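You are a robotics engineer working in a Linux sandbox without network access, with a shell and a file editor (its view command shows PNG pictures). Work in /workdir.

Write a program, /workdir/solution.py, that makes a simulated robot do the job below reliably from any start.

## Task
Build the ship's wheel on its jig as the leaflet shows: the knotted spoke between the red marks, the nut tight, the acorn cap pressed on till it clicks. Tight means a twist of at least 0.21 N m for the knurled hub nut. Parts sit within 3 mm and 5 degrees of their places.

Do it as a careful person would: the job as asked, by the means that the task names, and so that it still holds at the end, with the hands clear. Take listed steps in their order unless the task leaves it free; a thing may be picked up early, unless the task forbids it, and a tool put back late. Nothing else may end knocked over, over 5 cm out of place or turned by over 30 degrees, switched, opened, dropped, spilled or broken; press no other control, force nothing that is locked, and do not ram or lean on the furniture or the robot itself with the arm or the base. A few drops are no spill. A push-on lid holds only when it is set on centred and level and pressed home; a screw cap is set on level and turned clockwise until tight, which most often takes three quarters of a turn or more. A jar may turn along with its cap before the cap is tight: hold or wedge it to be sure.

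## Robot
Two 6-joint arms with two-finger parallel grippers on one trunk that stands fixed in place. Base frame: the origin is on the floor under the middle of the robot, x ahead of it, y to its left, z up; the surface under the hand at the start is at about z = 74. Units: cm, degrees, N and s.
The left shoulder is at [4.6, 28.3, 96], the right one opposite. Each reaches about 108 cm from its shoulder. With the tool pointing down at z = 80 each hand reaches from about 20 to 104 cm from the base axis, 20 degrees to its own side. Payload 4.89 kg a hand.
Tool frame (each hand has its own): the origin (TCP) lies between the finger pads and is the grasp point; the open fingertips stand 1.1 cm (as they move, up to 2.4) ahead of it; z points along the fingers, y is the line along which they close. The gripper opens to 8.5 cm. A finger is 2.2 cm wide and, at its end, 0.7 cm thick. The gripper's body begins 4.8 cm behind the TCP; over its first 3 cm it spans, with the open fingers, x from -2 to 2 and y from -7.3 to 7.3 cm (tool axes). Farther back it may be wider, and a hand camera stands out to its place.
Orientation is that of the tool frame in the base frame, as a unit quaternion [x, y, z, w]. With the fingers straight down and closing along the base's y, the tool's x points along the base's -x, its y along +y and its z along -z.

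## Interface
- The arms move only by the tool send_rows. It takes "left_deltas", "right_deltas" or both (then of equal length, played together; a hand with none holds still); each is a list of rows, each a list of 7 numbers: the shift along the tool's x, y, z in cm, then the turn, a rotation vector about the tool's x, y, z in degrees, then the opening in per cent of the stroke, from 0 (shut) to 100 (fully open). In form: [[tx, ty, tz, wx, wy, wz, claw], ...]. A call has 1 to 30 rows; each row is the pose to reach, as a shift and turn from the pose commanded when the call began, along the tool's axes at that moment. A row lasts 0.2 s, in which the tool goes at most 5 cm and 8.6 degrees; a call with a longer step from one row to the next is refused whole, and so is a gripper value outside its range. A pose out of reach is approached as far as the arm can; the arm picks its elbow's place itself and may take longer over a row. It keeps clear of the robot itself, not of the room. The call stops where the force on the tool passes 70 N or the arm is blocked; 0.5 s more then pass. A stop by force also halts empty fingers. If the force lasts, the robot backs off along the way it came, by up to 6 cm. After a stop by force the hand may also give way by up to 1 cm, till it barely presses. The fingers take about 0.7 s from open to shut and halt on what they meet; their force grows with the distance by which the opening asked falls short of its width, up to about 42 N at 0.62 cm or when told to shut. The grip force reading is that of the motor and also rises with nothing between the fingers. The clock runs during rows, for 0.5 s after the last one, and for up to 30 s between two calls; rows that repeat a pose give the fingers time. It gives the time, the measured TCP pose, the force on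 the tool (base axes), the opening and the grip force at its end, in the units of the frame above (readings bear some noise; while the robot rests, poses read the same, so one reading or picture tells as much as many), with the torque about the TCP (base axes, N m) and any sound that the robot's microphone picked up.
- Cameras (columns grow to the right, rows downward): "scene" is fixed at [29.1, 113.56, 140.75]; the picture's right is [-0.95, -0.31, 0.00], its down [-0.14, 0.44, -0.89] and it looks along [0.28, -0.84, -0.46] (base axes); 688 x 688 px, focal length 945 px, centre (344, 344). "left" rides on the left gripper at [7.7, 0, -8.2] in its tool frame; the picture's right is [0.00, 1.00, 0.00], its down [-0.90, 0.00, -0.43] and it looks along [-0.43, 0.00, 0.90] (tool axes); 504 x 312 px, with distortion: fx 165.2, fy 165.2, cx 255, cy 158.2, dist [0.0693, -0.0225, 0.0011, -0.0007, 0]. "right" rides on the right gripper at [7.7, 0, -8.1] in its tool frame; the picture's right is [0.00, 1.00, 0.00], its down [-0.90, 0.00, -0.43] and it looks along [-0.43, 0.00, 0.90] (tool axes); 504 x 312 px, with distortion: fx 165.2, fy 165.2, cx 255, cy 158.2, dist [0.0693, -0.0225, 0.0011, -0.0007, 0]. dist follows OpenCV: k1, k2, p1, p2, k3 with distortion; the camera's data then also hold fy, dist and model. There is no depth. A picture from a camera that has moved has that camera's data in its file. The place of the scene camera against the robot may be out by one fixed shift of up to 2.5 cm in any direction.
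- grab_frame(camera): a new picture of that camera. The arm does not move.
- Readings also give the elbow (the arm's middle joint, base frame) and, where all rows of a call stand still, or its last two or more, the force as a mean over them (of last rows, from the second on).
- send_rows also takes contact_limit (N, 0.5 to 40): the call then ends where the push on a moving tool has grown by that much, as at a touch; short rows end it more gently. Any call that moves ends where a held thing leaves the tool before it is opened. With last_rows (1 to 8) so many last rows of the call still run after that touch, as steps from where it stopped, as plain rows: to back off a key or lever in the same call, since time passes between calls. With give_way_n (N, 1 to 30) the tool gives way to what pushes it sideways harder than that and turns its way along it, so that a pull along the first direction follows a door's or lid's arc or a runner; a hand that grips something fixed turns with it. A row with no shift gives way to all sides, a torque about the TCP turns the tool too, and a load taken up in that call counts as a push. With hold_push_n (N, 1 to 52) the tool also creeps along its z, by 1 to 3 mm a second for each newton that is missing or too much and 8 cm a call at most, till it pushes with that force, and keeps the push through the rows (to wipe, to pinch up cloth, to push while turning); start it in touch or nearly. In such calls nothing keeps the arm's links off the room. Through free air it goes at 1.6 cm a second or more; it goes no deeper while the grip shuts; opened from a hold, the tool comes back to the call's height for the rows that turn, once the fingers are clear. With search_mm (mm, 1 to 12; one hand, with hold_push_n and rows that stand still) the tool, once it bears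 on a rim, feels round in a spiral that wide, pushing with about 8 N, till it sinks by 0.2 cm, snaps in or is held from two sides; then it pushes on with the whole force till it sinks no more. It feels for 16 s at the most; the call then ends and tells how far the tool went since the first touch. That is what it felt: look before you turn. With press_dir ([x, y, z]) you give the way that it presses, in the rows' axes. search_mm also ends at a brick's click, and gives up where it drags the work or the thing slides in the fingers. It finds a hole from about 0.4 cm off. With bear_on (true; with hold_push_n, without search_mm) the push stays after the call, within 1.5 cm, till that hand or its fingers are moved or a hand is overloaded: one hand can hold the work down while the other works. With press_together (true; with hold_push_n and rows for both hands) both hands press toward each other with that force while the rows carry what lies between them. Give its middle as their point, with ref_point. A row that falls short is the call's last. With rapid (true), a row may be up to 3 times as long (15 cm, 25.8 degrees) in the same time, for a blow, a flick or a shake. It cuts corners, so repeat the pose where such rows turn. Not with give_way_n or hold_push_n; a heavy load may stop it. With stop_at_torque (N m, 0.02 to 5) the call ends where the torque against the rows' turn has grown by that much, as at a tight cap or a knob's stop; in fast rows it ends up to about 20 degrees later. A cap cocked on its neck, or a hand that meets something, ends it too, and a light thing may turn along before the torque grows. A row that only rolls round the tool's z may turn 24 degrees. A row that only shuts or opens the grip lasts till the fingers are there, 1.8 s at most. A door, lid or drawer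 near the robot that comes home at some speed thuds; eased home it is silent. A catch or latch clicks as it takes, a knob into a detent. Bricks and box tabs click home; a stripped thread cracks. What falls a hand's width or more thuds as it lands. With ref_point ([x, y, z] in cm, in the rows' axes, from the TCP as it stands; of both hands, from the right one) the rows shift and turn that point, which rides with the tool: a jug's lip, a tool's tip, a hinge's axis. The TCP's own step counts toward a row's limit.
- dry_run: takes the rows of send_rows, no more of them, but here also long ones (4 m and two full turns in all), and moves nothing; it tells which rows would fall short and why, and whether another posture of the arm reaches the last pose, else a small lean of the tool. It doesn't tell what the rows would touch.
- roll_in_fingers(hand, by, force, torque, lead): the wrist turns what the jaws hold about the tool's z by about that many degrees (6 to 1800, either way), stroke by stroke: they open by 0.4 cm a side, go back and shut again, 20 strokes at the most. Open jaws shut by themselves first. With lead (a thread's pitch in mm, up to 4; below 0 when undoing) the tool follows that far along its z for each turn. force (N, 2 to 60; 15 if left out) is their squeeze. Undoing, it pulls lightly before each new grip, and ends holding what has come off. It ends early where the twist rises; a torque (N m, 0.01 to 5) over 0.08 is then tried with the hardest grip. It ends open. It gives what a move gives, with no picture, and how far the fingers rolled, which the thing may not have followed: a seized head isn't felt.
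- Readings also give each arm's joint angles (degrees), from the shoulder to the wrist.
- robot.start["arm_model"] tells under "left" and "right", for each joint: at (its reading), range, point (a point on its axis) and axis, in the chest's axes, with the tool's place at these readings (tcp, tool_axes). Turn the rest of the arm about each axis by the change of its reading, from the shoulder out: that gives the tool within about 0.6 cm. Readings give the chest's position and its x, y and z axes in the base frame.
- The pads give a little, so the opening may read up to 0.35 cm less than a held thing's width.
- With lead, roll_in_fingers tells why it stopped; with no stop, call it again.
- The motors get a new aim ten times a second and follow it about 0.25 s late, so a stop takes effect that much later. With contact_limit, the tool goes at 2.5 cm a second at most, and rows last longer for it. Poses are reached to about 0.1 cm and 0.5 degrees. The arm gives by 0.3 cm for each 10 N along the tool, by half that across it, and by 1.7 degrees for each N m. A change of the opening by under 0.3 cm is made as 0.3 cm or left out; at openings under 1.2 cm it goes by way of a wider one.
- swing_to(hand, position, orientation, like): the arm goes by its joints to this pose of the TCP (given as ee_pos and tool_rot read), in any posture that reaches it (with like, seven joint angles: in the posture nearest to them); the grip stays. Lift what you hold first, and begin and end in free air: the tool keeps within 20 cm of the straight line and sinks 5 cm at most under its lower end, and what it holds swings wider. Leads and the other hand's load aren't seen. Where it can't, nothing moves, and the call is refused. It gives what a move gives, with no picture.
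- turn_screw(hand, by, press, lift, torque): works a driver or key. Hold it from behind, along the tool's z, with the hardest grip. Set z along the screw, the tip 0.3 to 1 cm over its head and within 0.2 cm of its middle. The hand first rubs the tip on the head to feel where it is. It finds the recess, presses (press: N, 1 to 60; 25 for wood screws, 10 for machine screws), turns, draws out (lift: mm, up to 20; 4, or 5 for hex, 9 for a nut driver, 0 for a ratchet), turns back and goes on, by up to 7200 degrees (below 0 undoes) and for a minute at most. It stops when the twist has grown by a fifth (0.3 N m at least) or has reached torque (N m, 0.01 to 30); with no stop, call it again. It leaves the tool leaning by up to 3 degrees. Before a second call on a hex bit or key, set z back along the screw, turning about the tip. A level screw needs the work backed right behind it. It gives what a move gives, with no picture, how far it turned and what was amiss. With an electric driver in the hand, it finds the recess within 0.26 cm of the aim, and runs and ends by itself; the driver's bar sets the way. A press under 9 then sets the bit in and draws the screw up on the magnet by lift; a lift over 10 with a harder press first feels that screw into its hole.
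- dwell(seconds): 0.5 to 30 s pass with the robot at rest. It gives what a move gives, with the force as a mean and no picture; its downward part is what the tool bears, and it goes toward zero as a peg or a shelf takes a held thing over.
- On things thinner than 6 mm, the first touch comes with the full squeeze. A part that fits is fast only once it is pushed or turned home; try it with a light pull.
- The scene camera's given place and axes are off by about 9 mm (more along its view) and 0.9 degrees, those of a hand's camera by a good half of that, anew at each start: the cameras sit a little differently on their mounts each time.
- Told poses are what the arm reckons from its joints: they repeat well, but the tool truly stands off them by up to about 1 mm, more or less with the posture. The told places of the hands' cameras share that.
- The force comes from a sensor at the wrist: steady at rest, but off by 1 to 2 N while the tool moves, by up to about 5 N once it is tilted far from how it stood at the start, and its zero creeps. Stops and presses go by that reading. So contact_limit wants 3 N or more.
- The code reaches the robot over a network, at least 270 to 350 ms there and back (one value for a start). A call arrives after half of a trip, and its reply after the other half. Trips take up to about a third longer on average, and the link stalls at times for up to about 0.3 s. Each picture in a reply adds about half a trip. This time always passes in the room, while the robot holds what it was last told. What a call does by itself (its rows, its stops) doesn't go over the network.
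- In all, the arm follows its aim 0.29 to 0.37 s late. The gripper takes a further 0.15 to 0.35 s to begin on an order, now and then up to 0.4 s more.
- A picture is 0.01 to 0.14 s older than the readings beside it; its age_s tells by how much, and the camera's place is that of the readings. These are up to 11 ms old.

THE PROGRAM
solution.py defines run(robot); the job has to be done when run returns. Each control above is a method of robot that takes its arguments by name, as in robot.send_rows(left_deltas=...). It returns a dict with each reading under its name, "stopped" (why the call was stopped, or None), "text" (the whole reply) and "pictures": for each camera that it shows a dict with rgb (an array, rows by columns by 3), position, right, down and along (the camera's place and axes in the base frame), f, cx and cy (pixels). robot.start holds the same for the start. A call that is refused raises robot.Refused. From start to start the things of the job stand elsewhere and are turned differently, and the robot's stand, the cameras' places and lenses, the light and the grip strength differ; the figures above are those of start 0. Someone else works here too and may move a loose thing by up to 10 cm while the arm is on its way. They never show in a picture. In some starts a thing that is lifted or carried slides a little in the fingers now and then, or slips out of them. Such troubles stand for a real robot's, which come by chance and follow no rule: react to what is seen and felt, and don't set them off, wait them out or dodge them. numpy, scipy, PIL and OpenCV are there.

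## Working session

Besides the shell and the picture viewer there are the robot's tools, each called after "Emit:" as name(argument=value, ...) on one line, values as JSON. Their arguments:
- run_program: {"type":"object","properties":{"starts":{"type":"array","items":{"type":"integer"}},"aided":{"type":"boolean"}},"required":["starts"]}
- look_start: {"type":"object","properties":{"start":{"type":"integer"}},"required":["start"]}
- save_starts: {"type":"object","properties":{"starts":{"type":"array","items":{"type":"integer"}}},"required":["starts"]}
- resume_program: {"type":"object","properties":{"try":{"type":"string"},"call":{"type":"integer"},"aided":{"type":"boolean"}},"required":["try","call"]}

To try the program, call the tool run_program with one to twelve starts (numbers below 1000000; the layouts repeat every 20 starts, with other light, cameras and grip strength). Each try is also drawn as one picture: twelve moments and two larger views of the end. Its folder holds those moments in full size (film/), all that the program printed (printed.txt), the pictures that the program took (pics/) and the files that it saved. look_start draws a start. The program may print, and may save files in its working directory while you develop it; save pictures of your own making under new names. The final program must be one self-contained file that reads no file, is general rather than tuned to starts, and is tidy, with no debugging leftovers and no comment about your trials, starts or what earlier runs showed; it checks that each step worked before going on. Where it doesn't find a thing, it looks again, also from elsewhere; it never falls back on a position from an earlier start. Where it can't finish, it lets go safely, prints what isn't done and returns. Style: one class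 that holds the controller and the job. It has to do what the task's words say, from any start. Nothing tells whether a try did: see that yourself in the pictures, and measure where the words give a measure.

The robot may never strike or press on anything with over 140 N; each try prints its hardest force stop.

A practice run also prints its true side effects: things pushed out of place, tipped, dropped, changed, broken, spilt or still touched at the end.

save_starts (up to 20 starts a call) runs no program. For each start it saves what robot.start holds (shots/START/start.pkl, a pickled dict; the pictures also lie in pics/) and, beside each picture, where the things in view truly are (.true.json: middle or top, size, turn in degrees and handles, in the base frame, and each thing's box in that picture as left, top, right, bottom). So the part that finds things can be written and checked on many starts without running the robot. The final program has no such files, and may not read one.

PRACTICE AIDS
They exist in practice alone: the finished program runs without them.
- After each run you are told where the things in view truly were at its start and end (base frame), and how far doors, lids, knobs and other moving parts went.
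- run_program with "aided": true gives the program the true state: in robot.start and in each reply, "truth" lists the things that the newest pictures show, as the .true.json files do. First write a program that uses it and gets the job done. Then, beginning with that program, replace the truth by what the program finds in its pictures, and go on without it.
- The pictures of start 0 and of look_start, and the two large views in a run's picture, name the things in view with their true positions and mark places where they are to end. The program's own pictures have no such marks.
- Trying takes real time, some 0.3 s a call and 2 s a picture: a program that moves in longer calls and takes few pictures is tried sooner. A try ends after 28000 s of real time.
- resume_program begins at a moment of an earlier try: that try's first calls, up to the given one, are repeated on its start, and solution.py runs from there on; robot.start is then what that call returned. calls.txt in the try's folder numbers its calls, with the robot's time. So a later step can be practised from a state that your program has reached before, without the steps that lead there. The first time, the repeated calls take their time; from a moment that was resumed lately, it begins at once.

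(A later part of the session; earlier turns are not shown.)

```bash
cd /workdir/dev && sed -n 420,890p /workdir/solution.py
```

```text
    pull = np.column_stack([((project(view, points + 1e-3 * axis) - pixels) * normals).sum(1) / 1e-3
                            for axis in pivot[:3, :3].T])
    return np.column_stack([pull, np.radians(np.cross(carry(inv(pivot), points), pull)),
                            *nearest_edges(view, pixels, normals, reach), normals])


def fit(views, body, pose, pivot, slack, blockers=(), reaches=(3, 2, 1.4, 1, 0.8), start=np.zeros(6)):
    """Moves a body till its edges lie on those of the pictures.

    It shifts along and turns about the axes of pivot, each as freely as slack says. The result's
    match is the share of its visible edges that the pictures bear out, edges along and across weighing alike.
    """
    local, twist = inv(pivot) @ pose, np.array(start, float)
    stiffness = np.diag(1.0 / np.square(slack))
    for reach in reaches:
        now = pivot @ from_twist(twist) @ local
        seen = [edge_errors(view, body, now, pivot @ frame(twist[:3]), blockers, reach) for view in views]
        rows = np.vstack(seen)
        if len(rows) < 12:
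            return SimpleNamespace(pose=now, match=0.0, count=len(rows))
        jacobian, offset, clear, step = rows[:, :6], rows[:, 6], rows[:, 7], np.zeros(6)
        for _ in range(6):
            weight = 2.0 * clear / (1 + ((jacobian @ step - offset) / (0.4 * reach)) ** 2)
            step = np.linalg.solve(jacobian.T @ (jacobian * weight[:, None]) + stiffness,
                                   jacobian.T @ (weight * offset) - stiffness @ twist)
        twist += step
    share = np.concatenate([((normals @ inv(normals.T @ normals + 0.5 * np.eye(2))) * normals).sum(1) * len(normals)
                            for normals in (errors[:, 8:] for errors in seen)]) / (2 * len(rows))
    match = share @ (np.minimum(2 * clear, 1) * np.exp(-((jacobian @ step - offset) / 0.85) ** 2))
    return SimpleNamespace(pose=pivot @ from_twist(twist) @ local, match=float(match), count=len(rows) // len(views))


def search(view, body, pose, pivot, slack, spans, blockers=(), tries=4):
    """As fit, from the most promising of a grid of twists; spans holds the values of each component."""
    twists = np.array(list(product(*spans)), float)
    edges = visible_edges(view, body, pose, blockers)
    if len(edges) < 12:
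        return fit([view], body, pose, pivot, slack, blockers)
    edges = edges[::1 + len(edges) // 120]
    local = inv(pivot) @ pose
    turns = pivot[:3, :3] @ Rotation.from_rotvec(twists[:, 3:], degrees=True).as_matrix()
    points = carry(local, edges[:, :3]) @ turns.transpose(0, 2, 1) + carry(pivot, twists[:, :3])[:, None]
    pixels, normals = pixel_normals(view, points, edges[:, 3:] @ local[:3, :3].T @ turns.transpose(0, 2, 1))
    smooth = cv2.GaussianBlur(view.channels, (0, 0), 1.0)
    slope = norm(sample(smooth, pixels + 1.3 * normals) - sample(smooth, pixels - 1.3 * normals), axis=2)
    merit = (np.minimum(slope, 30) * inside(view, pixels)).mean(1)
    step = np.array([abs(span[1] - span[0]) if len(span) > 1 else 1.0 for span in spans])
    results = [fit([view], body, pose, pivot, slack, blockers)]
    for _ in range(tries):
        best = twists[merit.argmax()]
        results.append(fit([view], body, pose, pivot, slack, blockers, (2, 1.4, 1, 0.8), best))
        merit[np.all(np.abs(twists - best) < 1.5 * step, 1)] = 0
    return max(results, key=lambda result: result.match * min(result.count, len(edges)))


def span(half, step):
    return np.arange(-half, half + step / 2, step)


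# ---------------------------------------------------------------- finding things in a view from above

CELL = 0.2
VOXEL = 0.3
COLOUR_AXES = np.array([(1, -1, 0), (0, 1, -1), (1 / 3, 1 / 3, 1 / 3)]).T     # red, yellow and light from log RGB


def plan_view(view, centre, half_size, height):
    """The picture as seen from straight above, if all of it lay at this height. Rows run along x."""
    x, y = np.meshgrid(centre[0] + span(half_size[0], CELL), centre[1] + span(half_size[1], CELL), indexing="ij")
    points = np.dstack([x, y, np.full_like(x, height)])
    pixels = project(view, points)
    coarse = points[::3, ::3]
    covered = hidden(coarse.reshape(-1, 3), view.pose[:3, 3], view.fingers).reshape(coarse.shape[:2])
    covered = np.kron(cv2.dilate(covered.astype(np.uint8), np.ones((3, 3))), np.ones((3, 3)))[:x.shape[0], :x.shape[1]]
    colour = np.log(sample(cv2.GaussianBlur(view.rgb, (0, 0), 0.6), pixels) + 8)
    return SimpleNamespace(points=points, seen=inside(view, pixels, 2) & (covered == 0), light=colour.mean(2),
                           red=colour[..., 0] - colour[..., 1], yellow=colour[..., 1] - colour[..., 2])


def ring(inner, outer):
    axis = span(CELL * np.ceil(outer / CELL), CELL)
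    radius = np.hypot(*np.meshgrid(axis, axis))
    return ((radius >= inner) & (radius <= outer)).astype(np.float32)


def mean_under(plan, values, kernel, least=0.6):
    """The mean of the seen values under a kernel, at each cell; nan where too little is seen."""
    kernel = kernel / kernel.sum()
    share, total = (cv2.filter2D(image.astype(np.float32), -1, kernel, borderType=cv2.BORDER_CONSTANT)
                    for image in (plan.seen, values * plan.seen))
    return np.where(share > least, total / np.maximum(share, 1e-3), np.nan)


def peaks(score, least, spacing, most):
    score, found = np.nan_to_num(score, nan=-9.0).astype(np.float32), []
    while len(found) < most and score.max() > least:
        cell = np.unravel_index(score.argmax(), score.shape)
        found.append(cell)
        cv2.circle(score, (int(cell[1]), int(cell[0])), int(spacing / CELL), -9.0, -1)
    return found


def find_jig(view, body, near, half_size):
    """The jig's pose: a warm disc on a grey mat, turned so that its red marks match. None if it isn't there."""
    plan = plan_view(view, near, (half_size, half_size), near[2])
    warm = np.minimum(plan.yellow + plan.red, np.percentile((plan.yellow + plan.red)[plan.seen], 15) + 0.4)
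    score = mean_under(plan, warm, ring(11.5, 13.2), 0.45) - mean_under(plan, warm, ring(13.8, 15.5), 0.45)
    marks = np.array([(5.8, -0.6, 0), (5.8, 0.6, 0), (6.6, 0, 0), (12.4, 3, 0), (12.4, -3, 0)])
    for cell in peaks(score, 0.12, 5, 3):
        centre = plan.points[cell]
        poses = [frame(centre, yaw) for yaw in range(0, 360, 2)]
        spots = np.array([carry(pose, marks) for pose in poses])
        redness = sample(plan.red * plan.seen, ((spots - plan.points[0, 0])[..., 1::-1]) / CELL).mean(1)
        pose = poses[redness.argmax()]
        found = fit([view], body, pose, pose, (1, 1, 1, 1, 1, 3), reaches=(5, 4, 3, 2, 1.4, 1, 0.8))
        if found.match > 0.4 and redness.max() > np.median(redness) + 0.15:
            return found.pose
    return None


def footprint(name):
    """Corners of a wooden part's outline from above, about its middle."""
    if name == "rim piece":
        corners = [polar(r, a)[:2] for r, angles in ((9.4, span(22, 5.5)), (11.75, -span(22, 5.5))) for a in angles]
    else:
        half = [(2.3, 0.8), (4.6, 0.8), (5, 0.6), (6.6, 0.8), (8.3, 0.6), (8.4, 1), (13.2, 1), (13.3, 0.55), (16.2, 0.85), (17.5, 0.4)]
        corners = half + [(x, -y) for x, y in half[::-1]]
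    return np.array(corners) - KINDS[name].middle[:2]


def wood_guesses(plan, wood, name):
    """Places and turns at which the outline of a wooden part fits the wood-coloured cells."""
    size = 2 * int((KINDS[name].length / 2 + 1.5) / CELL) + 1
    scores, yaws = [], range(0, 360 if name == "rim piece" else 180, 6)
    for yaw in yaws:
        corners = footprint(name) @ frame(yaw=yaw)[:2, :2].T / CELL + size // 2
        core = cv2.fillPoly(np.zeros((size, size), np.float32), [np.int32(16 * corners[:, ::-1])], 1.0, shift=4)
        around = cv2.dilate(core, np.uint8(ring(0, 1.0))) - cv2.dilate(core, np.uint8(ring(0, 0.3)))
        scores.append(mean_under(plan, wood, core, 0.75) - 0.8 * mean_under(plan, wood, around))
    scores = np.nan_to_num(scores, nan=-9.0)
    score, guesses = scores.max(0).astype(np.float32), []
    while len(guesses) < 14 and score.max() > 0.42:
        cell = np.unravel_index(score.argmax(), score.shape)
        yaw = yaws[scores[:, cell[0], cell[1]].argmax()]
        guesses.append((plan.points[cell], yaw))
        corners = np.int32(footprint(name) @ frame(yaw=yaw)[:2, :2].T / CELL + cell)[:, ::-1]
        cv2.polylines(cv2.fillPoly(score, [corners], -9.0), [corners], True, -9.0, int(2 / CELL))
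    return guesses


def mat_colour(plan, jig):
    """The colour of the mat round the jig."""
    radius = norm(plan.points[..., :2] - jig[:2, 3], axis=2)
    close = plan.seen & (radius > JIG_RADIUS + 0.7) & (radius < 2 * JIG_RADIUS)
    if close.sum() < 200:
        close = plan.seen
    warm = plan.red + plan.yellow
    mat = close & (warm < np.percentile(warm[close], 25))
    return np.median(plan.red[mat]), np.median(plan.yellow[mat]), np.percentile(plan.light[mat], 70)


def part_guesses(plan, jig, names):
    """Rough places and turns of things that look like these parts."""
    red, yellow, light = np.moveaxis(np.dstack([plan.red, plan.yellow, plan.light]) - mat_colour(plan, jig), 2, 0)
    off_jig = norm(plan.points[..., :2] - jig[:2, 3], axis=2) > JIG_RADIUS
    glare = np.clip((light - 0.3) / 0.15, 0, 1) * off_jig
    wood = np.maximum(np.clip((red - 0.3 * yellow - 0.12) / 0.2, 0, 1), glare)
    brass = np.maximum(np.clip((yellow - 0.7 * red - 0.15) / 0.2, 0, 1), glare)
    guesses = []
    for name in {"spoke" if "spoke" in name else name for name in names}:
        if name == "nut":
            bright = mean_under(plan, light, ring(0.6, 1.3)) - mean_under(plan, light, ring(0, 0.25))
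            cells = peaks(bright - 3 * mean_under(plan, np.maximum(red, yellow), ring(0.6, 1.3)), 0.25, 1.5, 3)
        elif KINDS[name].is_round:
            radius = KINDS[name].length / 2
            cells = peaks(mean_under(plan, brass, ring(0, radius))
                          - mean_under(plan, np.maximum(brass, wood), ring(radius + 0.5, radius + 1.3)), 0.4, radius + 1, 3)
        else:
            guesses += [(name, *guess) for guess in wood_guesses(plan, wood, name)]
            continue
        guesses += [(name, plan.points[cell], 0) for cell in cells]
    return guesses


def has_knot(view, pose):
    """Whether a spoke's handle is wound with pale cord; None if the view doesn't show the handle."""
    side = polar(1, np.degrees(np.arctan2(pose[0, 0], -pose[1, 0])))
    handle, neck = (np.array([carry(pose, (x, 0, 0.92)) + y * side for x in np.linspace(*ends, 9) for y in span(0.45, 0.15)])
                    for ends in ((14.6, 16.2), (5.8, 8.0)))
    if not inside(view, project(view, handle)).all() or hidden(handle, view.pose[:3, 3], view.fingers).any():
        return None
    cord, wood = (np.log(sample(view.rgb, project(view, spots)[None])[0] + 8) for spots in (handle, neck))
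    pale = (cord[:, 0] - cord[:, 1] < 0.55 * np.percentile(wood[:, 0] - wood[:, 1], 70)) & (cord[:, 1] > np.median(wood[:, 1]) + 0.4)
    return bool(pale.mean() > 0.4)


def lying_pose(name, middle, yaw, floor):
    return frame((middle[0], middle[1], floor), yaw) @ frame((-KINDS[name].middle[0], 0, 0))


def fit_lying(view, name, pose, spread=0.6, blockers=()):
    """Fits a part that rests on something level near this pose."""
    kind = KINDS[name]
    pivot = frame(carry(pose, kind.middle))
    turns = [0] if kind.is_round else span(10 * spread, 2)
    spans = (span(spread, 0.15), span(spread, 0.15), [0], [0], [0], turns)
    return search(view, kind.shape, pose, pivot, (1, 1, 0.04, 0.3, 0.3, 1e-3 if kind.is_round else 10), spans, blockers, 2)


def fit_held(view, name, pose, site):
    """Fits a part in the fingers. A slide or a swing is believed only where it fits clearly better than none."""
    kind, curved = KINDS[name], name == "rim piece"
    centre = site.pose[:3, 3]
    pivot = frame(carry(pose, centre * (0, 0, 1) if curved else centre), heading(view.tool))
    results = []
    for slid, swung in product((False, True), repeat=2):
        along, give = span(1.5 if slid else 0.3, 0.15), 0.8 if slid else 0.15
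        spans = [along, [0], span(1.05, 0.15) - 0.6 if slid else [0], [0], span(12, 2) if swung else [0], [0]]
        slack = [give, 0.1, 0.8 if slid else 0.06, 1, 6 if swung else 0.7, 0.7]
        if curved:      # it slides along its own arc
            spans[0], spans[5] = [0], np.degrees(along / norm(centre))
            slack[0], slack[5] = 0.1, np.degrees(give / norm(centre))
        found = search(view, kind.shape, pose, pivot, slack, spans, tries=2 + 2 * slid)
        results.append((found.match - (0.1 if kind.is_round else 0.035) * (slid + swung), found))
    return max(results, key=lambda result: result[0])[1]


def new_part(name, found):
    return SimpleNamespace(name=name, pose=found.pose, match=found.match, count=found.count)


def without(things, *unwanted):
    return [thing for thing in things if not any(thing is other for other in unwanted)]


def points_of(part):
    return carry(part.pose, KINDS[part.name].points)


def middle_of(part):
    return carry(part.pose, KINDS[part.name].middle)


def solids_of(parts):
    return [moved_solids(KINDS[part.name].shape.solids, part.pose) for part in parts]


def overlap(a, b):
    """Whether two parts would take up the same room."""
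    small, large = sorted((a, b), key=lambda part: KINDS[part.name].length)
    if large.name == "hub plate":
        return norm(middle_of(a) - middle_of(b)) < 4
    return np.mean(cKDTree(points_of(large)).query(points_of(small))[0] < 0.7) > 0.25


def recognise(view, jig, names, blockers):
    """The parts of these kinds that a view shows lying on the mat."""
    floor = jig[2, 3] - JIG_HEIGHT
    plan = plan_view(view, (jig[0, 3], view.pose[1, 3]), (22, 28), floor + 1.3)
    fits = []
    for name, middle, yaw in part_guesses(plan, jig, names):
        if norm(middle[:2] - jig[:2, 3]) < JIG_RADIUS:
            continue
        turns = (0,) if KINDS[name].is_round else (0, 180)
        name = "king spoke" if name == "spoke" else name
        found = max((fit_lying(view, name, lying_pose(name, middle, yaw + turn, floor), blockers=blockers)
                     for turn in turns), key=lambda found: found.match * found.count)
        if name == "king spoke":
            name = {True: name, False: "spoke"}.get(has_knot(view, found.pose))
        if name and found.match > 0.35:
            found = fit_lying(view, name, found.pose, 0.9 if found.match < 0.75 else 0.15, blockers)
            if found.match > KINDS[name].least_match:
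                fits.append(new_part(name, found))
    parts = []
    for part in sorted(fits, key=lambda part: -part.match * part.count):
        if not any(overlap(part, other) for other in parts):
            parts.append(part)
    return parts


def hand_eye(sightings):
    """The camera's true pose against its told one, and the jig's pose, from views that each show the jig."""
    spots = np.array([polar(12.5, a) for a in range(0, 360, 30)] + [polar(3, a, 2) for a in range(0, 360, 90)])

    def errors(twists):
        correction, jig = from_twist(twists[:6]), sightings[0][1] @ from_twist(twists[6:])
        rows = [0.3 * twists[:6], 10 * np.degrees(jig[:2, 2])]
        for view, seen in sightings:
            pixels = project(view, carry(seen, spots))
            shown = inside(view, pixels)
            expected = project(view, carry(view.pose @ inv(view.told @ correction) @ jig, spots))
            rows.append((expected - pixels)[shown].ravel())
        return np.concatenate(rows)

    twists = least_squares(errors, np.zeros(12), loss="soft_l1").x
    return from_twist(twists[:6]), sightings[0][1] @ from_twist(twists[6:]), np.median(np.abs(errors(twists)[8:]))


# ---------------------------------------------------------------- finding a part that has fallen, in any attitude

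def known_stuff(jig, parts):
    """What is known to be there, as what it looks like and points that fill it, from the lowest up."""
    marks = np.array([(x, y, 0) for x, y in product(span(13, 0.2), span(4, 0.2)) if 5 < x < 8 - 1.6 * abs(y) or x > 11.7])
    known = [("wood", carry(jig, marks)), ("brass", carry(jig, HUB_FILLING))]
    known += [(KINDS[part.name].stuff, carry(part.pose, KINDS[part.name].filling))
              for part in sorted(parts, key=lambda part: part.pose[2, 3])]
    return known + [("steel", carry(jig, STUD_FILLING))]


def colour_evidence(view, jig, name, known):
    """For each pixel, from -1 to 1, whether it shows a part of this kind other than the known ones."""
    mat = mat_colour(plan_view(view, (jig[0, 3], view.pose[1, 3]), (22, 28), jig[2, 3] - JIG_HEIGHT), jig)
    red, yellow, light = np.moveaxis(np.log(cv2.GaussianBlur(view.rgb, (0, 0), 0.6) + 8) @ COLOUR_AXES - mat, 2, 0)
    wood = np.clip((red - 0.35 * yellow - 0.13) / 0.12, 0, 1)
    brass = np.clip((yellow - 0.3) / 0.12, 0, 1) * (1 - wood)
    grey = np.clip((0.16 - yellow) / 0.08, 0, 1) * (1 - wood)
    glare, lit = grey * (light > 0.2), np.clip((light + 1.8) / 0.3, 0, 1)
    stuff = KINDS[name].stuff
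    if stuff == "wood":
        evidence = lit * (cv2.morphologyEx(2 * wood + np.maximum(brass, glare), cv2.MORPH_CLOSE, np.ones((6, 6))) - 1)
    elif stuff == "brass":
        evidence = lit * (2 * brass + 0.7 * np.maximum(glare, 1 - wood - brass - grey) - 1)
    else:       # steel mirrors what is round it, so the nut is told by its dark hole
        evidence = (cv2.morphologyEx(light, cv2.MORPH_BLACKHAT, np.ones((13, 13))) - 0.4) * (1 - cv2.blur(wood, (15, 15)))

    # 0 where nothing is known to lie, 1 where something else does, 2 where the colour proves nothing.
    behind = np.zeros(evidence.shape, np.uint8)
    fingers = filling(moved_solids(view.fingers, inv(view.tool)), (-2, -7, -4), (2, 7, 3), 0.15)
    for other, points in known + [(stuff, carry(view.tool, fingers))]:
        mask, pixels = np.zeros_like(behind), project(view, points)
        mask[tuple(np.int32(pixels[inside(view, pixels, 0), ::-1] + 0.5).T)] = 1
        behind[cv2.dilate(mask, np.ones((5, 5))) > 0] = 1 + (other == stuff)
    return np.choose(behind, [evidence, np.maximum(evidence, 0), 0.15 * (evidence > 0)]).astype(np.float32)


def colour_room(views, jig, name, known, centre, mat):
    """A grid of points round a centre, and for each how far the views agree that such a part is there."""
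    floor = jig[2, 3] - JIG_HEIGHT
    axes = centre[0] + span(18, VOXEL), centre[1] + span(18, VOXEL), floor + np.arange(-VOXEL, 10, VOXEL)
    cells = np.stack(np.meshgrid(*axes, indexing="ij"), -1)
    votes = voters = 0
    for view in views:
        pixels = project(view, cells).reshape(len(cells), -1, 2)
        shown = inside(view, pixels, 1)
        votes, voters = votes + sample(colour_evidence(view, jig, name, known), pixels) * shown, voters + shown
    merit = (votes / np.maximum(voters, 3)).reshape(cells.shape[:3])
    ground = cells[:, :, :1, :2]
    likely = (beyond(mat, ground) < 1) * np.interp(norm(ground - centre[:2], axis=-1), (8, 20), (1, 0.5))
    merit = np.where(merit > 0, np.abs(merit) ** 1.5 * likely, merit)
    merit[voxel_of(cells, np.vstack([points for _, points in known]))] = -1
    merit[(norm(cells[..., :2] - jig[:2, 3], axis=-1) < JIG_RADIUS) & (cells[..., 2] < jig[2, 3])] = -1
    merit[[0, -1]] = merit[:, [0, -1]] = merit[:, :, [0, -1]] = -1
    return cells, merit


def voxel_of(cells, points):
    index = np.clip(np.rint((points - cells[0, 0, 0]) / VOXEL), 0, np.array(cells.shape[:3]) - 1)
    return tuple(np.moveaxis(index.astype(int), -1, 0))


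def apart(name, pose, other):
    """How far two poses of a part differ."""
    points = [(0, 0, 0), (0, 0, 2)] if KINDS[name].is_round else KINDS[name].points[::5]
    return norm(carry(pose, points) - carry(other, points), axis=1).mean()


def stray_guesses(name, cells, merit, dice, upright):
    """Poses in which a part fills the likeliest room, found by climbing from many random ones."""
    kind = KINDS[name]
    body = dice.permutation(kind.telltale)[:80] - kind.middle

    def scores(turns, places, points=body):
        leaning = upright * np.maximum(0.8 - turns[..., 2, 2], 0)
        return merit[voxel_of(cells, points @ turns.swapaxes(-1, -2) + places[..., None, :])].mean(-1) - leaning

    odds = np.maximum(merit.ravel(), 1e-4).astype(float)
    turns = Rotation.random(80000, random_state=dice).as_matrix()
    if name != "cap":
        turns = turns[turns[:, 2, 2] > 0.6 if kind.is_round else np.abs(turns[:, 2] @ kind.sites[0].pose[:3, 0]) < 0.75]
    places = dice.choice(cells.reshape(-1, 3), len(turns), p=odds / odds.sum())
    places -= np.einsum("nij,nj->ni", turns, dice.choice(body, len(turns)))
    best = np.argsort(-scores(turns, places, body[:20]))[:500]
    turns, places = turns[best], places[best]
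    for size in np.geomspace(0.7, 0.1, 12):
        steps = size * dice.normal(size=(len(turns), 20, 6)) * (np.arange(20) > 0)[:, None]
        twists = Rotation.from_rotvec(min(3 / kind.length, 0.6) * steps[..., 3:].reshape(-1, 3)).as_matrix()
        turns, places = turns[:, None] @ twists.reshape(-1, 20, 3, 3), places[:, None] + 0.6 * steps[..., :3]
        best = np.arange(len(turns)), scores(turns, places).argmax(1)
        turns, places = turns[best], places[best]
    guesses, score = [], scores(turns, places)
    for i in np.argsort(-score):
        pose = np.vstack([np.c_[turns[i], places[i] - turns[i] @ kind.middle], (0, 0, 0, 1)])
        if score[i] > 0.04 and len(guesses) < 70 and all(apart(name, pose, other) > 0.7 for other in guesses):
            guesses.append(pose)
    return guesses


def variations(name, dice):
    """Changes of a part's pose that lead out of a nearly right fit: flips, rolls, slides along itself, and chance."""
    axis = frame(KINDS[name].middle, heading(KINDS[name].sites[0].pose))
    changes = [frame(yaw=yaw, roll=roll) for yaw, roll in product((0, 180), range(0, 360, 45))]
    changes += [from_twist(twist) for twist in dice.normal(0, (0.8, 0.4, 0.4, 25, 8, 5), (30, 6))]
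    return ([axis @ change @ inv(axis) for change in changes]
            + [frame(yaw=5.4 * slide) if name == "rim piece" else frame((slide, 0, 0)) for slide in span(2.2, 0.4)])


def find_stray(views, jig, name, parts, centre, mat):
    """A part of this kind, other than the known ones, that these views show near a centre; or None."""
    kind, dice = KINDS[name], np.random.default_rng(0)
    cells, merit = colour_room(views, jig, name, known_stuff(jig, parts), centre, mat)
    solids = np.vstack([moved_solids(JIG.solids, jig)] + solids_of(parts))
    few = views if kind.is_round else views[:3]

    def tried(pose, views, reaches=(3, 2, 1.4, 1)):
        pivot = frame(carry(pose, kind.middle))
        near = solids[(solids[..., :3] @ pivot[:3, 3] - solids[..., 3]).max(1) < kind.length / 2 + 2]
        found = fit(views, kind.shape, pose, pivot, (1, 1, 1, 15, 15, 15), [near], reaches)
        found.colour = merit[voxel_of(cells, carry(found.pose, kind.telltale))].mean()
        found.worth = found.match * np.clip(found.colour, 0, 0.4) ** 0.3 * found.count ** 0.3
        return found

    def best_of(fits):
        return max(fits, key=lambda found: found.worth)

    results = []
    for upright in (False, True, False, True, False):
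        fits = [tried(pose, few) for pose in stray_guesses(name, cells, merit, dice, upright)]
        for _ in range(4 if fits else 0):
            start = best_of(fits)
            fits += [tried(start.pose @ change, few) for change in variations(name, dice)]
            if best_of(fits).worth < 1.02 * start.worth:
                break
        results += [tried(found.pose, views, (1.4, 1, 0.8)) for found in sorted(fits, key=lambda found: -found.worth)[:6]]
        if not results or best_of(results).match > 0.65 or upright and max(found.colour for found in results) < 0.2:
            break
    if not results or (best := best_of(results)).match < kind.least_match + 0.04 or best.colour < 0.12:
        return None
    if name == "king spoke":
        knots = [has_knot(view, best.pose) for view in views]
        name = name if knots.count(True) >= knots.count(False) else "spoke"
    best.pose = at_rest(name, best.pose, jig[2, 3] - JIG_HEIGHT)
    return new_part(name, best)


def find_on_hub(views, jig, name, parts):
    """A round part that has fallen over the stud, or a cap that stands on the plate, where colour tells nothing."""
    kind, seat = KINDS[name], next(seats[0] for other, seats in STEPS if other == name)
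    poses = [raised(seat, height) for height in (0, 0.4, 0.8)]
    if name == "cap":
        poses += [frame(polar(r, a, PLATE_SEAT + 0.2)) for r, a in product((2.6, 3.2, 3.8), range(0, 360, 10))]
    blockers = [moved_solids(JIG.solids, jig)] + solids_of(parts)
    best = max((fit(views, kind.shape, jig @ pose, jig @ pose, (0.3, 0.3, 0.1, 1, 1, 1e-3), blockers) for pose in poses),
               key=lambda found: found.match * (found.count > 25))
    return new_part(name, best) if best.match > 0.42 else None


def at_rest(name, pose, floor):
    """A measured pose, set level if it is nearly so on the mat; a round part is spun till its x axis is level."""
    kind = KINDS[name]
    middle, angle = carry(pose, kind.middle), lean(pose)
    if angle < (15 if kind.is_round else 5) and middle[2] < floor + kind.height / 2 + 0.35:
        return lying_pose(name, middle, heading(pose), floor)
    if not kind.is_round:
        return pose
    toppled = name == "cap" and abs(angle - 90) < 35
    return frame(middle, np.degrees(np.arctan2(pose[0, 2], -pose[1, 2])), 0, 90 if toppled else angle) @ frame(-kind.middle)


# ---------------------------------------------------------------- reach, room and grips

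def arm_links(start, hand):
```

```bash
cd /workdir/dev && sed -n 886,1300p /workdir/solution.py
```

```text
# ---------------------------------------------------------------- reach, room and grips

def arm_links(start, hand):
    """The lengths that limit an arm's reach, from its joint model."""
    model = start["arm_model"][hand]
    joints, across = np.array(model["point"]), np.array(model["axis"][1])
    along = np.array(model["tool_axes"][2])
    wrist = joints[6] + along * ((joints[5] - joints[6]) @ along)

    def length(a, b):
        return norm(np.cross(b - a, across))

    return SimpleNamespace(base=np.r_[joints[0, :2], joints[1, 2]] + start["chest position"],
                           offset=(wrist - joints[0]) @ across, forearm_end=length(joints[4], wrist),
                           span=length(joints[1], joints[3]) + length(joints[3], joints[4]),
                           hand=(model["tcp"] - wrist) @ along, inward=1 if hand == "right" else -1)


def posture(arm, pose):
    """At a tool pose: the stretch the arm has to spare, its wrist's roll, its plane's bearing, its forearm's height."""
    wrist = pose[:3, 3] - arm.hand * pose[:3, 2] - arm.base
    bearing = np.degrees(np.arctan2(wrist[1], wrist[0]) - np.arcsin(arm.offset / max(np.hypot(*wrist[:2]), 20)))
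    across = polar(1, bearing + 90)
    ahead = np.cross(pose[:3, 2], across)
    ahead /= norm(ahead)
    forearm_end = wrist - arm.forearm_end * ahead
    return SimpleNamespace(spare=arm.span - norm(forearm_end - arm.offset * across), bearing=bearing,
                           roll=np.degrees(np.arctan2(pose[:3, 1] @ ahead, -pose[:3, 0] @ ahead)),
                           height=forearm_end[2] + arm.base[2] - TABLE)


def can_reach(arm, *poses, spare=1.1):
    """Whether these poses lie within the arm's stretch and roll, with its forearm clear of the table and the other arm."""
    return all(stand.spare > spare and abs(stand.roll) < 170 - 2 * spare and stand.height > 14
               and arm.inward * stand.bearing < MOST_INWARD for stand in (posture(arm, pose) for pose in poses))


def pulled_in(arm, pose):
    """The pose, drawn toward the shoulder as far as it is out of reach."""
    stand = posture(arm, pose)
    return frame(polar(1.05 * min(stand.spare - 1.0, 0), stand.bearing)) @ pose


def way_between(arm, start, goal, step):
    """Poses one row apart. The tool turns about the vertical whichever way its wrist allows."""
    first, last = posture(arm, start), posture(arm, goal)
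    by_wrist = first.roll - last.roll + last.bearing - first.bearing
    swing = by_wrist + wrap(heading(goal) - heading(start) - by_wrist)
    rest = np.r_[0, 0, 0, to_twist(inv(frame(yaw=swing) @ start) @ goal)[3:]]
    shift = goal[:3, 3] - start[:3, 3]
    count = int(np.ceil(max(norm(shift) / step, (abs(swing) + norm(rest)) / 7.6, 1)))
    poses = []
    for share in np.arange(1, count + 1) / count:
        pose = frame(yaw=share * swing) @ start @ from_twist(share * rest)
        pose[:3, 3] = start[:3, 3] + share * shift
        poses.append(pose)
    return poses


def hand_tiers(opening):
    """The hand as a stack of boxes that widen toward the wrist: half their size along x and y, and their end along z."""
    half = opening / 2
    return [(1.1, half + 0.75, FINGER_TIP), (1.1, half + 1.3, 1.8), (1.3, half + 1.6, 0.2), (2, half + 2.8, -1.6), (2, 7.3, -4.8)]


def hand_points(opening):
    """The lowest corners of the fingers, their links and the camera, in the tool frame."""
    tiers = hand_tiers(opening) + [(1.1, opening / 2, FINGER_TIP)]
    return np.array([(sx * x, sy * y, z) for x, y, z in tiers for sx in (-1, 0, 1) for sy in (-1, 1)]
                    + [(x, y, -5.5) for x in (5, 7.5, 10) for y in (-2, 0, 2)])


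def hand_room(tool, opening, points):
    """How far the nearest of these points is from the hand, the space between its fingers included."""
    x, y, z = carry(inv(tool), points).T
    gaps = [np.maximum(np.maximum(np.abs(x) - a, np.abs(y) - b), z - c).min()
            for a, b, c in hand_tiers(opening) + [(3.8, 3.8, -4.8)]]
    return min(*gaps, np.sqrt((x - 7.7) ** 2 + y ** 2 + (z + 8.2) ** 2).min() - 3)


def height_map(points, floor, margin):
    """A function that gives the top of what stands within a margin of each place."""
    origin = points[:, :2].min(0) - 2 * margin
    cells = ((points[:, :2] - origin) / 0.4).astype(int)
    tops = np.full(cells.max(0) + int(5 * margin) + 2, floor, np.float32)
    np.maximum.at(tops, tuple(cells.T), points[:, 2])
    tops = cv2.dilate(tops, np.uint8(ring(0, margin / 2)))

    def top(places):
        index = np.clip(((places[..., :2] - origin) / 0.4).astype(int), 0, np.array(tops.shape) - 1)
        return tops[index[..., 0], index[..., 1]]

    return top


def roll_of(part):
    """By how much a part is rolled about its length."""
    up = (part.pose @ KINDS[part.name].sites[0].pose)[2, :3]
    return np.degrees(np.arctan2(-up[1], up[2]))


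def upper_face(part):
    """By how many quarter turns about its length a part lies off upright."""
    if part.name in ("hub plate", "nut") and lean(part.pose) < 70:
        return 0
    return round(roll_of(part) / 90) % 4


def grip_turns(name, face=0):
    return range(0, 360, 30) if KINDS[name].is_round and face == 0 else (0, 180)


def drawn_over(tool):
    """The poses by which a leaning tool's upper finger follows a part over its edge."""
    side = -tool[:2, 1] * tool[2, 1]
    return [frame((*(across * side / norm(side)), up)) @ tool for across, up in ((1.1, 0.4), (2.4, 0.45))]


def grip(name, site, face, turn, tilt, roll=0, gap=0.5, back=0.0):
    """How a part is taken: the tool in the part's frame before and after the pads square it up, and their opening.

    With a tilt the fingers point away from the camera's side; a roll leans the line along which they close.
    They stop short of the part's underside by back. firm tells whether they reach down far enough to hold it.
    """
    width, height = site.size[face % 2], site.size[1 - face % 2]
    (cos_tilt, cos_roll), (sin_tilt, sin_roll) = np.cos(np.radians([tilt, roll])), np.abs(np.sin(np.radians([tilt, roll])))
    depth = (KINDS[name].sites[0].size[1 - face % 2] / 2 - 0.15 - 1.1 * sin_tilt) / cos_tilt
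    if face:    # held by its upper part, it can be stood on its edge
        depth = min(depth, 0.35 if KINDS[name].is_round else 0.2)
    depth -= back
    spread = width if site.is_round else width * cos_roll + height * sin_roll
    least = 0.15 if site.is_round else 0.5 - (height * cos_roll - width * sin_roll) / 2
    centre = site.pose @ frame(roll=90 * face) @ frame(yaw=turn, pitch=-tilt)
    tool = DOWN @ frame((0, 0, depth - FINGER_TIP))
    return SimpleNamespace(before=centre @ frame(roll=roll) @ tool, after=centre @ tool, opening=spread + 2 * gap,
                           width=width, site=site, face=face, turn=turn, tilt=tilt, roll=roll, back=back,
                           firm=depth + 0.6 * sin_tilt >= least)


# ---------------------------------------------------------------- the controller and the job

TILTS = (0, 8, -8, 15, -15, 22, -22, 30, -30, 38, -38)
ROLLS = (0, 5, -5, 10, -10, 15, -15)
TIP = 40                # from this roll on, a finger can draw a part over on to its next face
NO_WAY = 99.0           # the cost of what can't be done
PATIENCE = 10           # so many moves in a row that seat nothing end the job
SLIDE = 1.4             # room is left for a part to slide this far in the fingers
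# Places on the mat to look at, in the jig's frame.
LOOKOUTS = [(-3, 25), (8, 27), (-3, -25), (8, -27)]


class Stuck(Exception):
    """The job can't go on."""


class WheelBuilder:
    def __init__(self, robot):
        self.robot = robot
        self.reading = robot.start
        self.arms = {hand: arm_links(robot.start, hand) for hand in HANDS}
        self.mount = {hand: inv(self.tool(hand)) @ told_pose(robot.start["pictures"][hand]) for hand in HANDS}
        self.correction = {hand: np.eye(4) for hand in HANDS}
        self.aim = {hand: self.tool(hand) for hand in HANDS}
        self.opening = {hand: STROKE for hand in HANDS}
        self.parked = set()
        self.sounds = ""
        self.jig = None
        self.mat = np.zeros((0, 2))     # points known to be on the mat
        self.loose = []                 # parts that lie about
        self.built = []                 # parts on their seats
        self.held = None                # the part in the fingers; its pose is in the tool frame
        self.last_seen = None           # where the part that was handled last may be
        self.mishaps = []               # where the fingers failed to get hold of a part
        self.open_seats = [(step, name, seat) for step, (name, seats) in enumerate(STEPS) for seat in seats]

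    # ------------------------------------------------------------ moving

    def tool(self, hand):
        pose = frame(self.reading[hand + "_ee_pos"])
        pose[:3, :3] = Rotation.from_quat(self.reading[hand + "_tool_rot"]).as_matrix()
        return pose

    def width(self, hand):
        return self.reading[hand + "_grip_width"]

    def note(self, reply):
        self.reading = reply
        self.sounds += f" {reply.get('heard') or ''}"
        if self.held:
            self.last_seen = carry(self.tool(self.held.hand), middle_of(self.held))
            if self.width(self.held.hand) < self.held.hold.width - 0.9:
                self.held = None

    def send(self, hand, poses, **options):
        """Plays these tool poses as rows and returns why they were stopped, if they were."""
        claw = float(np.clip(100 * self.opening[hand] / STROKE, 0, 100))
        most = 30 if options else 21
        while poses:
            batch, poses = poses[:most], poses[most:]
            rows = [[*map(float, to_twist(inv(self.aim[hand]) @ pose)), claw] for pose in batch]
            self.note(self.robot.send_rows(**{hand + "_deltas": rows}, **options))
            # The arm ends each call a little off its aim, mostly by chance, so only a share of that is believed.
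            miss = to_twist(inv(batch[-1]) @ self.tool(hand))
            astray = self.reading["stopped"] or norm(miss[:3]) > 0.4 or norm(miss[3:]) > 2 or "search_mm" in options
            self.aim[hand] = batch[-1] @ from_twist(miss if astray else 0.3 * miss)
            if self.reading["stopped"]:
                break
            if poses and astray:
                poses = way_between(self.arms[hand], self.aim[hand], poses[0], 0.3) + poses[1:]
        return self.reading["stopped"]

    def move(self, hand, *goals, step=3.5, **options):
        poses = [self.aim[hand]]
        for goal in goals:
            poses += way_between(self.arms[hand], poses[-1], goal, step)
        return self.send(hand, poses[1:], **options)

    def set_fingers(self, hand, opening):
        self.opening[hand] = opening
        self.send(hand, [self.aim[hand]])

    def floor(self):
        return self.jig[2, 3] - JIG_HEIGHT

    def obstacles(self, but=None):
        jig = carry(self.jig, JIG_POINTS)
        return np.vstack([jig] + [points_of(part) for part in self.built + self.loose if part is not but])

    def travel(self, hand, goal):
        """Takes a hand and what it holds to a goal, rising over whatever stands in the way and no higher."""
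        self.park(HANDS[hand == "left"])
        self.parked.discard(hand)
        arm, start = self.arms[hand], self.aim[hand]
        way = [start] + way_between(arm, start, goal, 2.0 if self.held else 4.0)
        lifts = np.zeros(len(way))
        if self.jig is not None:
            load = hand_points(max(self.width(hand), self.opening[hand]))
            load = np.vstack([load, points_of(self.held)]) if self.held else load
            top, margin = height_map(self.obstacles(), self.floor(), 1.4), 1.0 + SLIDE * bool(self.held)
            swept = way_between(arm, start, goal, 0.8)
            for i, pose in enumerate(swept):
                points = carry(pose, load)
                lack = (top(points) + margin - points[:, 2]).max()
                rows_off = np.abs(np.arange(len(way)) - (i + 1) / len(swept) * (len(way) - 1))
                if lack > 0.4:
                    lifts = np.maximum(lifts, lack - 1.5 * np.maximum(rows_off - 1.5, 0))
        way = [pulled_in(arm, raised(pose, lift)) for pose, lift in zip(way, lifts)]
        rise, descent = way[:1] * 2 * int(lifts[0] > 0), [way[-1], way[-1], goal] * int(lifts[-1] > 0)
        return not self.move(hand, *rise, *way[1:], *descent, step=4.4)

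    def rise(self, hand, height):
        here = self.tool(hand)
        if here[2, 3] < TABLE + height:
            self.move(hand, pulled_in(self.arms[hand], raised(here, TABLE + height - here[2, 3])))

    def park(self, hand):
        if hand not in self.parked:
            self.parked.add(hand)
            self.rise(hand, 20)
            self.move(hand, frame(self.arms[hand].base + (46, 0, 8)) @ DOWN)

    # ------------------------------------------------------------ looking

    def look(self, hand):
        picture = self.robot.grab_frame(camera=hand)["pictures"][hand]
        return make_view(picture, self.correction[hand], self.mount[hand], self.width(hand))

    def viewpoint(self, hand, spot, yaw, tilt, distance):
        """The tool pose that has a spot in the clear upper part of its picture."""
        tool = frame(yaw=yaw, pitch=-tilt) @ DOWN
        sight = carry(tool, self.mount[hand][:3, :3] @ (0, -0.15, 0.99))
        return frame(spot - distance * sight - carry(tool, self.mount[hand][:3, 3])) @ tool

    def look_at(self, spot, distance, yaw=0):
        """A view of a spot from the hand on its side."""
        hand = min(HANDS, key=lambda hand: norm(self.arms[hand].base - spot) + 8 * (hand in self.parked))
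        poses = [self.viewpoint(hand, spot, yaw, tilt, distance) for tilt in (-10, 0, 10, 20, 30)]
        pose = next((pose for pose in poses if can_reach(self.arms[hand], pose)), poses[-1])
        self.opening[hand] = STROKE
        self.travel(hand, pulled_in(self.arms[hand], pose))
        return self.look(hand)

    def locate_jig(self):
        near = np.array([75, 0, TABLE + TRAY + JIG_HEIGHT]) if self.jig is None else self.jig[:3, 3]
        for offset in ((0, 0, 0), (-10, 0, 0), (0, 15, 0), (0, -15, 0), (10, 0, 0), (-10, 25, 0), (-10, -25, 0)):
            jig = find_jig(self.look_at(near + offset, 36), self.assembly(), near, 36)
            if jig is not None:
                return self.place_jig(jig)
        raise Stuck("the jig isn't to be seen")

    def place_jig(self, jig):
        for part in self.built:
            part.pose = jig @ inv(self.jig) @ part.pose
        self.jig = jig

    def calibrate(self, hand):
        """Finds how the camera really sits on the hand, from views of the jig that differ in turn and tilt."""
        arm, centre = self.arms[hand], self.jig[:3, 3]
        bearing = posture(arm, frame(centre) @ DOWN).bearing
        views = [(yaw, self.viewpoint(hand, centre, bearing + yaw, tilt, 23))
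                 for yaw, tilt in product(range(-120, 121, 30), (-30, -15, 0, 15, 30))]
        views = [(yaw, pose) for yaw, pose in views if can_reach(arm, pose) and pose[2, 3] > centre[2] + STUD_TOP + 3]
        chosen = sorted(views, key=lambda view: abs(view[0]))[:1]
        while views and len(chosen) < 6:
            chosen.append(max(views, key=lambda view: min(
                norm(view[1][:3, :3] - other[:3, :3]) + 2 * norm(view[1][:3, 2] - other[:3, 2]) for _, other in chosen)))
        sightings = []
        for _, pose in sorted(chosen, key=lambda view: view[0]):
            self.travel(hand, pose)
            view = self.look(hand)
            spans = (span(1.5, 0.3), span(1.5, 0.3), span(1.2, 0.6), [0], [0], [0])
            found = search(view, JIG, self.jig, self.jig, (1, 1, 1, 1, 1, 1), spans)
            if found.match > 0.4:
                sightings.append((view, found.pose))
        if len(sightings) < 4:
            return False
        correction, jig, error = hand_eye(sightings)
        if error < 0.5:
            self.correction[hand], self.jig = correction, jig
        return error < 0.5

    def assembly(self):
        """The jig with all that is seated on it, in the jig's frame."""
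        return joined([JIG] + [moved(KINDS[part.name].shape, inv(self.jig) @ part.pose) for part in self.built])

    def sight_jig(self, view, blockers=()):
        """The jig as this very view has it, which is free of the arm's and the camera's errors."""
        return fit([view], self.assembly(), self.jig, self.jig, (0.2, 0.2, 0.1, 0.15, 0.15, 0.3), blockers)

    def on_jig(self, part):
        return norm(middle_of(part)[:2] - self.jig[:2, 3]) < JIG_RADIUS

    def astray(self, part):
        """Whether a loose part lies on the jig, on other parts or on a wrong face."""
        return self.on_jig(part) or lean(part.pose) > 3 or part.pose[2, 3] > self.floor() + 0.6

    def lacking(self, name):
        return sum(entry[1] == name for entry in self.open_seats) > sum(part.name == name for part in self.loose)

    def mat_outline(self):
        """The lines that bound all that was seen on the mat, as rows of a normal and an offset."""
        return ConvexHull(np.vstack([self.mat, carry(self.jig, JIG_POINTS)[:, :2]])).equations

    def survey(self, name):
        """Looks for missing parts of a kind from several sides: where one was last seen, then all over the mat."""
        spots = list(carry(self.jig, [(0, 0, 0), (0, 27, 0), (0, -27, 0)]))
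        if self.last_seen is not None:
            last = np.r_[self.last_seen[:2], self.jig[2, 3]]
            spots = [last] + sorted(spots, key=lambda spot: norm(spot - last))
        for spot in spots:
            if not self.lacking(name):
                return
            views = [self.look_at(spot + (x, y, 0), 21) for x, y in ((0, 0), (0, 10), (0, -10), (7, 0), (-7, 0))]
            for view in views:
                self.take_stock(view, set(KINDS) - {name})
            for _ in range(3):
                part = self.lacking(name) and self.find_missing(views, name, spot)
                if not part:
                    break
                self.loose = [other for other in self.loose if norm(middle_of(other) - middle_of(part)) > 1] + [part]
            for view in views * self.lacking(name):
                self.take_stock(view, {name})

    def find_missing(self, views, name, spot):
        known = self.built + self.loose
        found = [find_stray(views, self.jig, name, known, spot, self.mat_outline())]
        if KINDS[name].is_round and norm(spot - self.jig[:3, 3]) < JIG_RADIUS:
            found.append(find_on_hub(views, self.jig, name, known))
        return max(filter(None, found), key=lambda part: part.match, default=None)

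    def take_stock(self, view, names):
        """Brings the list of loose parts up to date with what a view shows lying upright on the mat."""
        assembly = [moved_solids(self.assembly().solids, self.jig)]
        for part in self.loose:
            found = fit_lying(view, part.name, part.pose, 0.3, assembly + solids_of(without(self.loose, part)))
            if found.count > 0.6 * part.count and found.match < 0.35:
                self.loose = without(self.loose, part)
        for part in recognise(view, self.jig, names & {name for _, name, _ in self.open_seats}, assembly):
            rivals = [other for other in self.loose if overlap(part, other)]
            if part.name in names and all(part.match * part.count > other.match * other.count
                                          and not self.astray(other) for other in rivals):
                self.loose = without(self.loose, *rivals) + [part]
                self.mat = np.vstack([self.mat, points_of(part)[::4, :2]])

    # ------------------------------------------------------------ planning

    def room_for(self, tool, opening, others):
        """How far the hand would be from other things; less than none if it would dig into the mat."""
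        if carry(tool, hand_points(opening))[:, 2].min() < self.floor() + 0.05:
            return -1.0
        return hand_room(tool, opening, others) if len(others) else 1.0

    def pick_ups(self, part, others, sites):
        """The ways to take a part where it lies, each with its cost."""
        face, ways = upper_face(part), []
        if face and part.name == "hub plate":
            return ways
        away = norm(others - middle_of(part), axis=1)
        through = KINDS[part.name].is_round * (norm(carry(inv(part.pose), others)[:, :2], axis=1) < 0.8)
        others, askew = others[(away < 18) & (through == 0)], wrap(roll_of(part) - 90 * face)
        for site, hand, turn, tilt in product(sites, HANDS, grip_turns(part.name, face), TILTS):
            arm, best, level = self.arms[hand], SimpleNamespace(cost=NO_WAY), askew * np.cos(np.radians(turn))
            rolls = ROLLS + tuple(level + roll for roll in ROLLS if abs(level + roll) > 18)
            for cost, roll, gap, back in sorted((min(abs(roll) / 3, 5 + abs(roll) / 20) + 6 * (0.5 - gap) + 4 * back, roll, gap, back)
                                                for roll, gap, back in product(rolls, (0.5, 0.25), (0, 0.2, 0.45, 0.7, 0.95))):
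                if cost >= best.cost:
                    break
                hold = grip(part.name, site, face, turn, tilt, roll, gap, back)
                tool = part.pose @ hold.before
                if hold.firm and can_reach(arm, tool, raised(tool, 3)):
                    room = self.room_for(tool, hold.opening, others)
                    cost += 12 * max(0.45 - room, 0)
                    if room > 0.08 and cost < best.cost:
```

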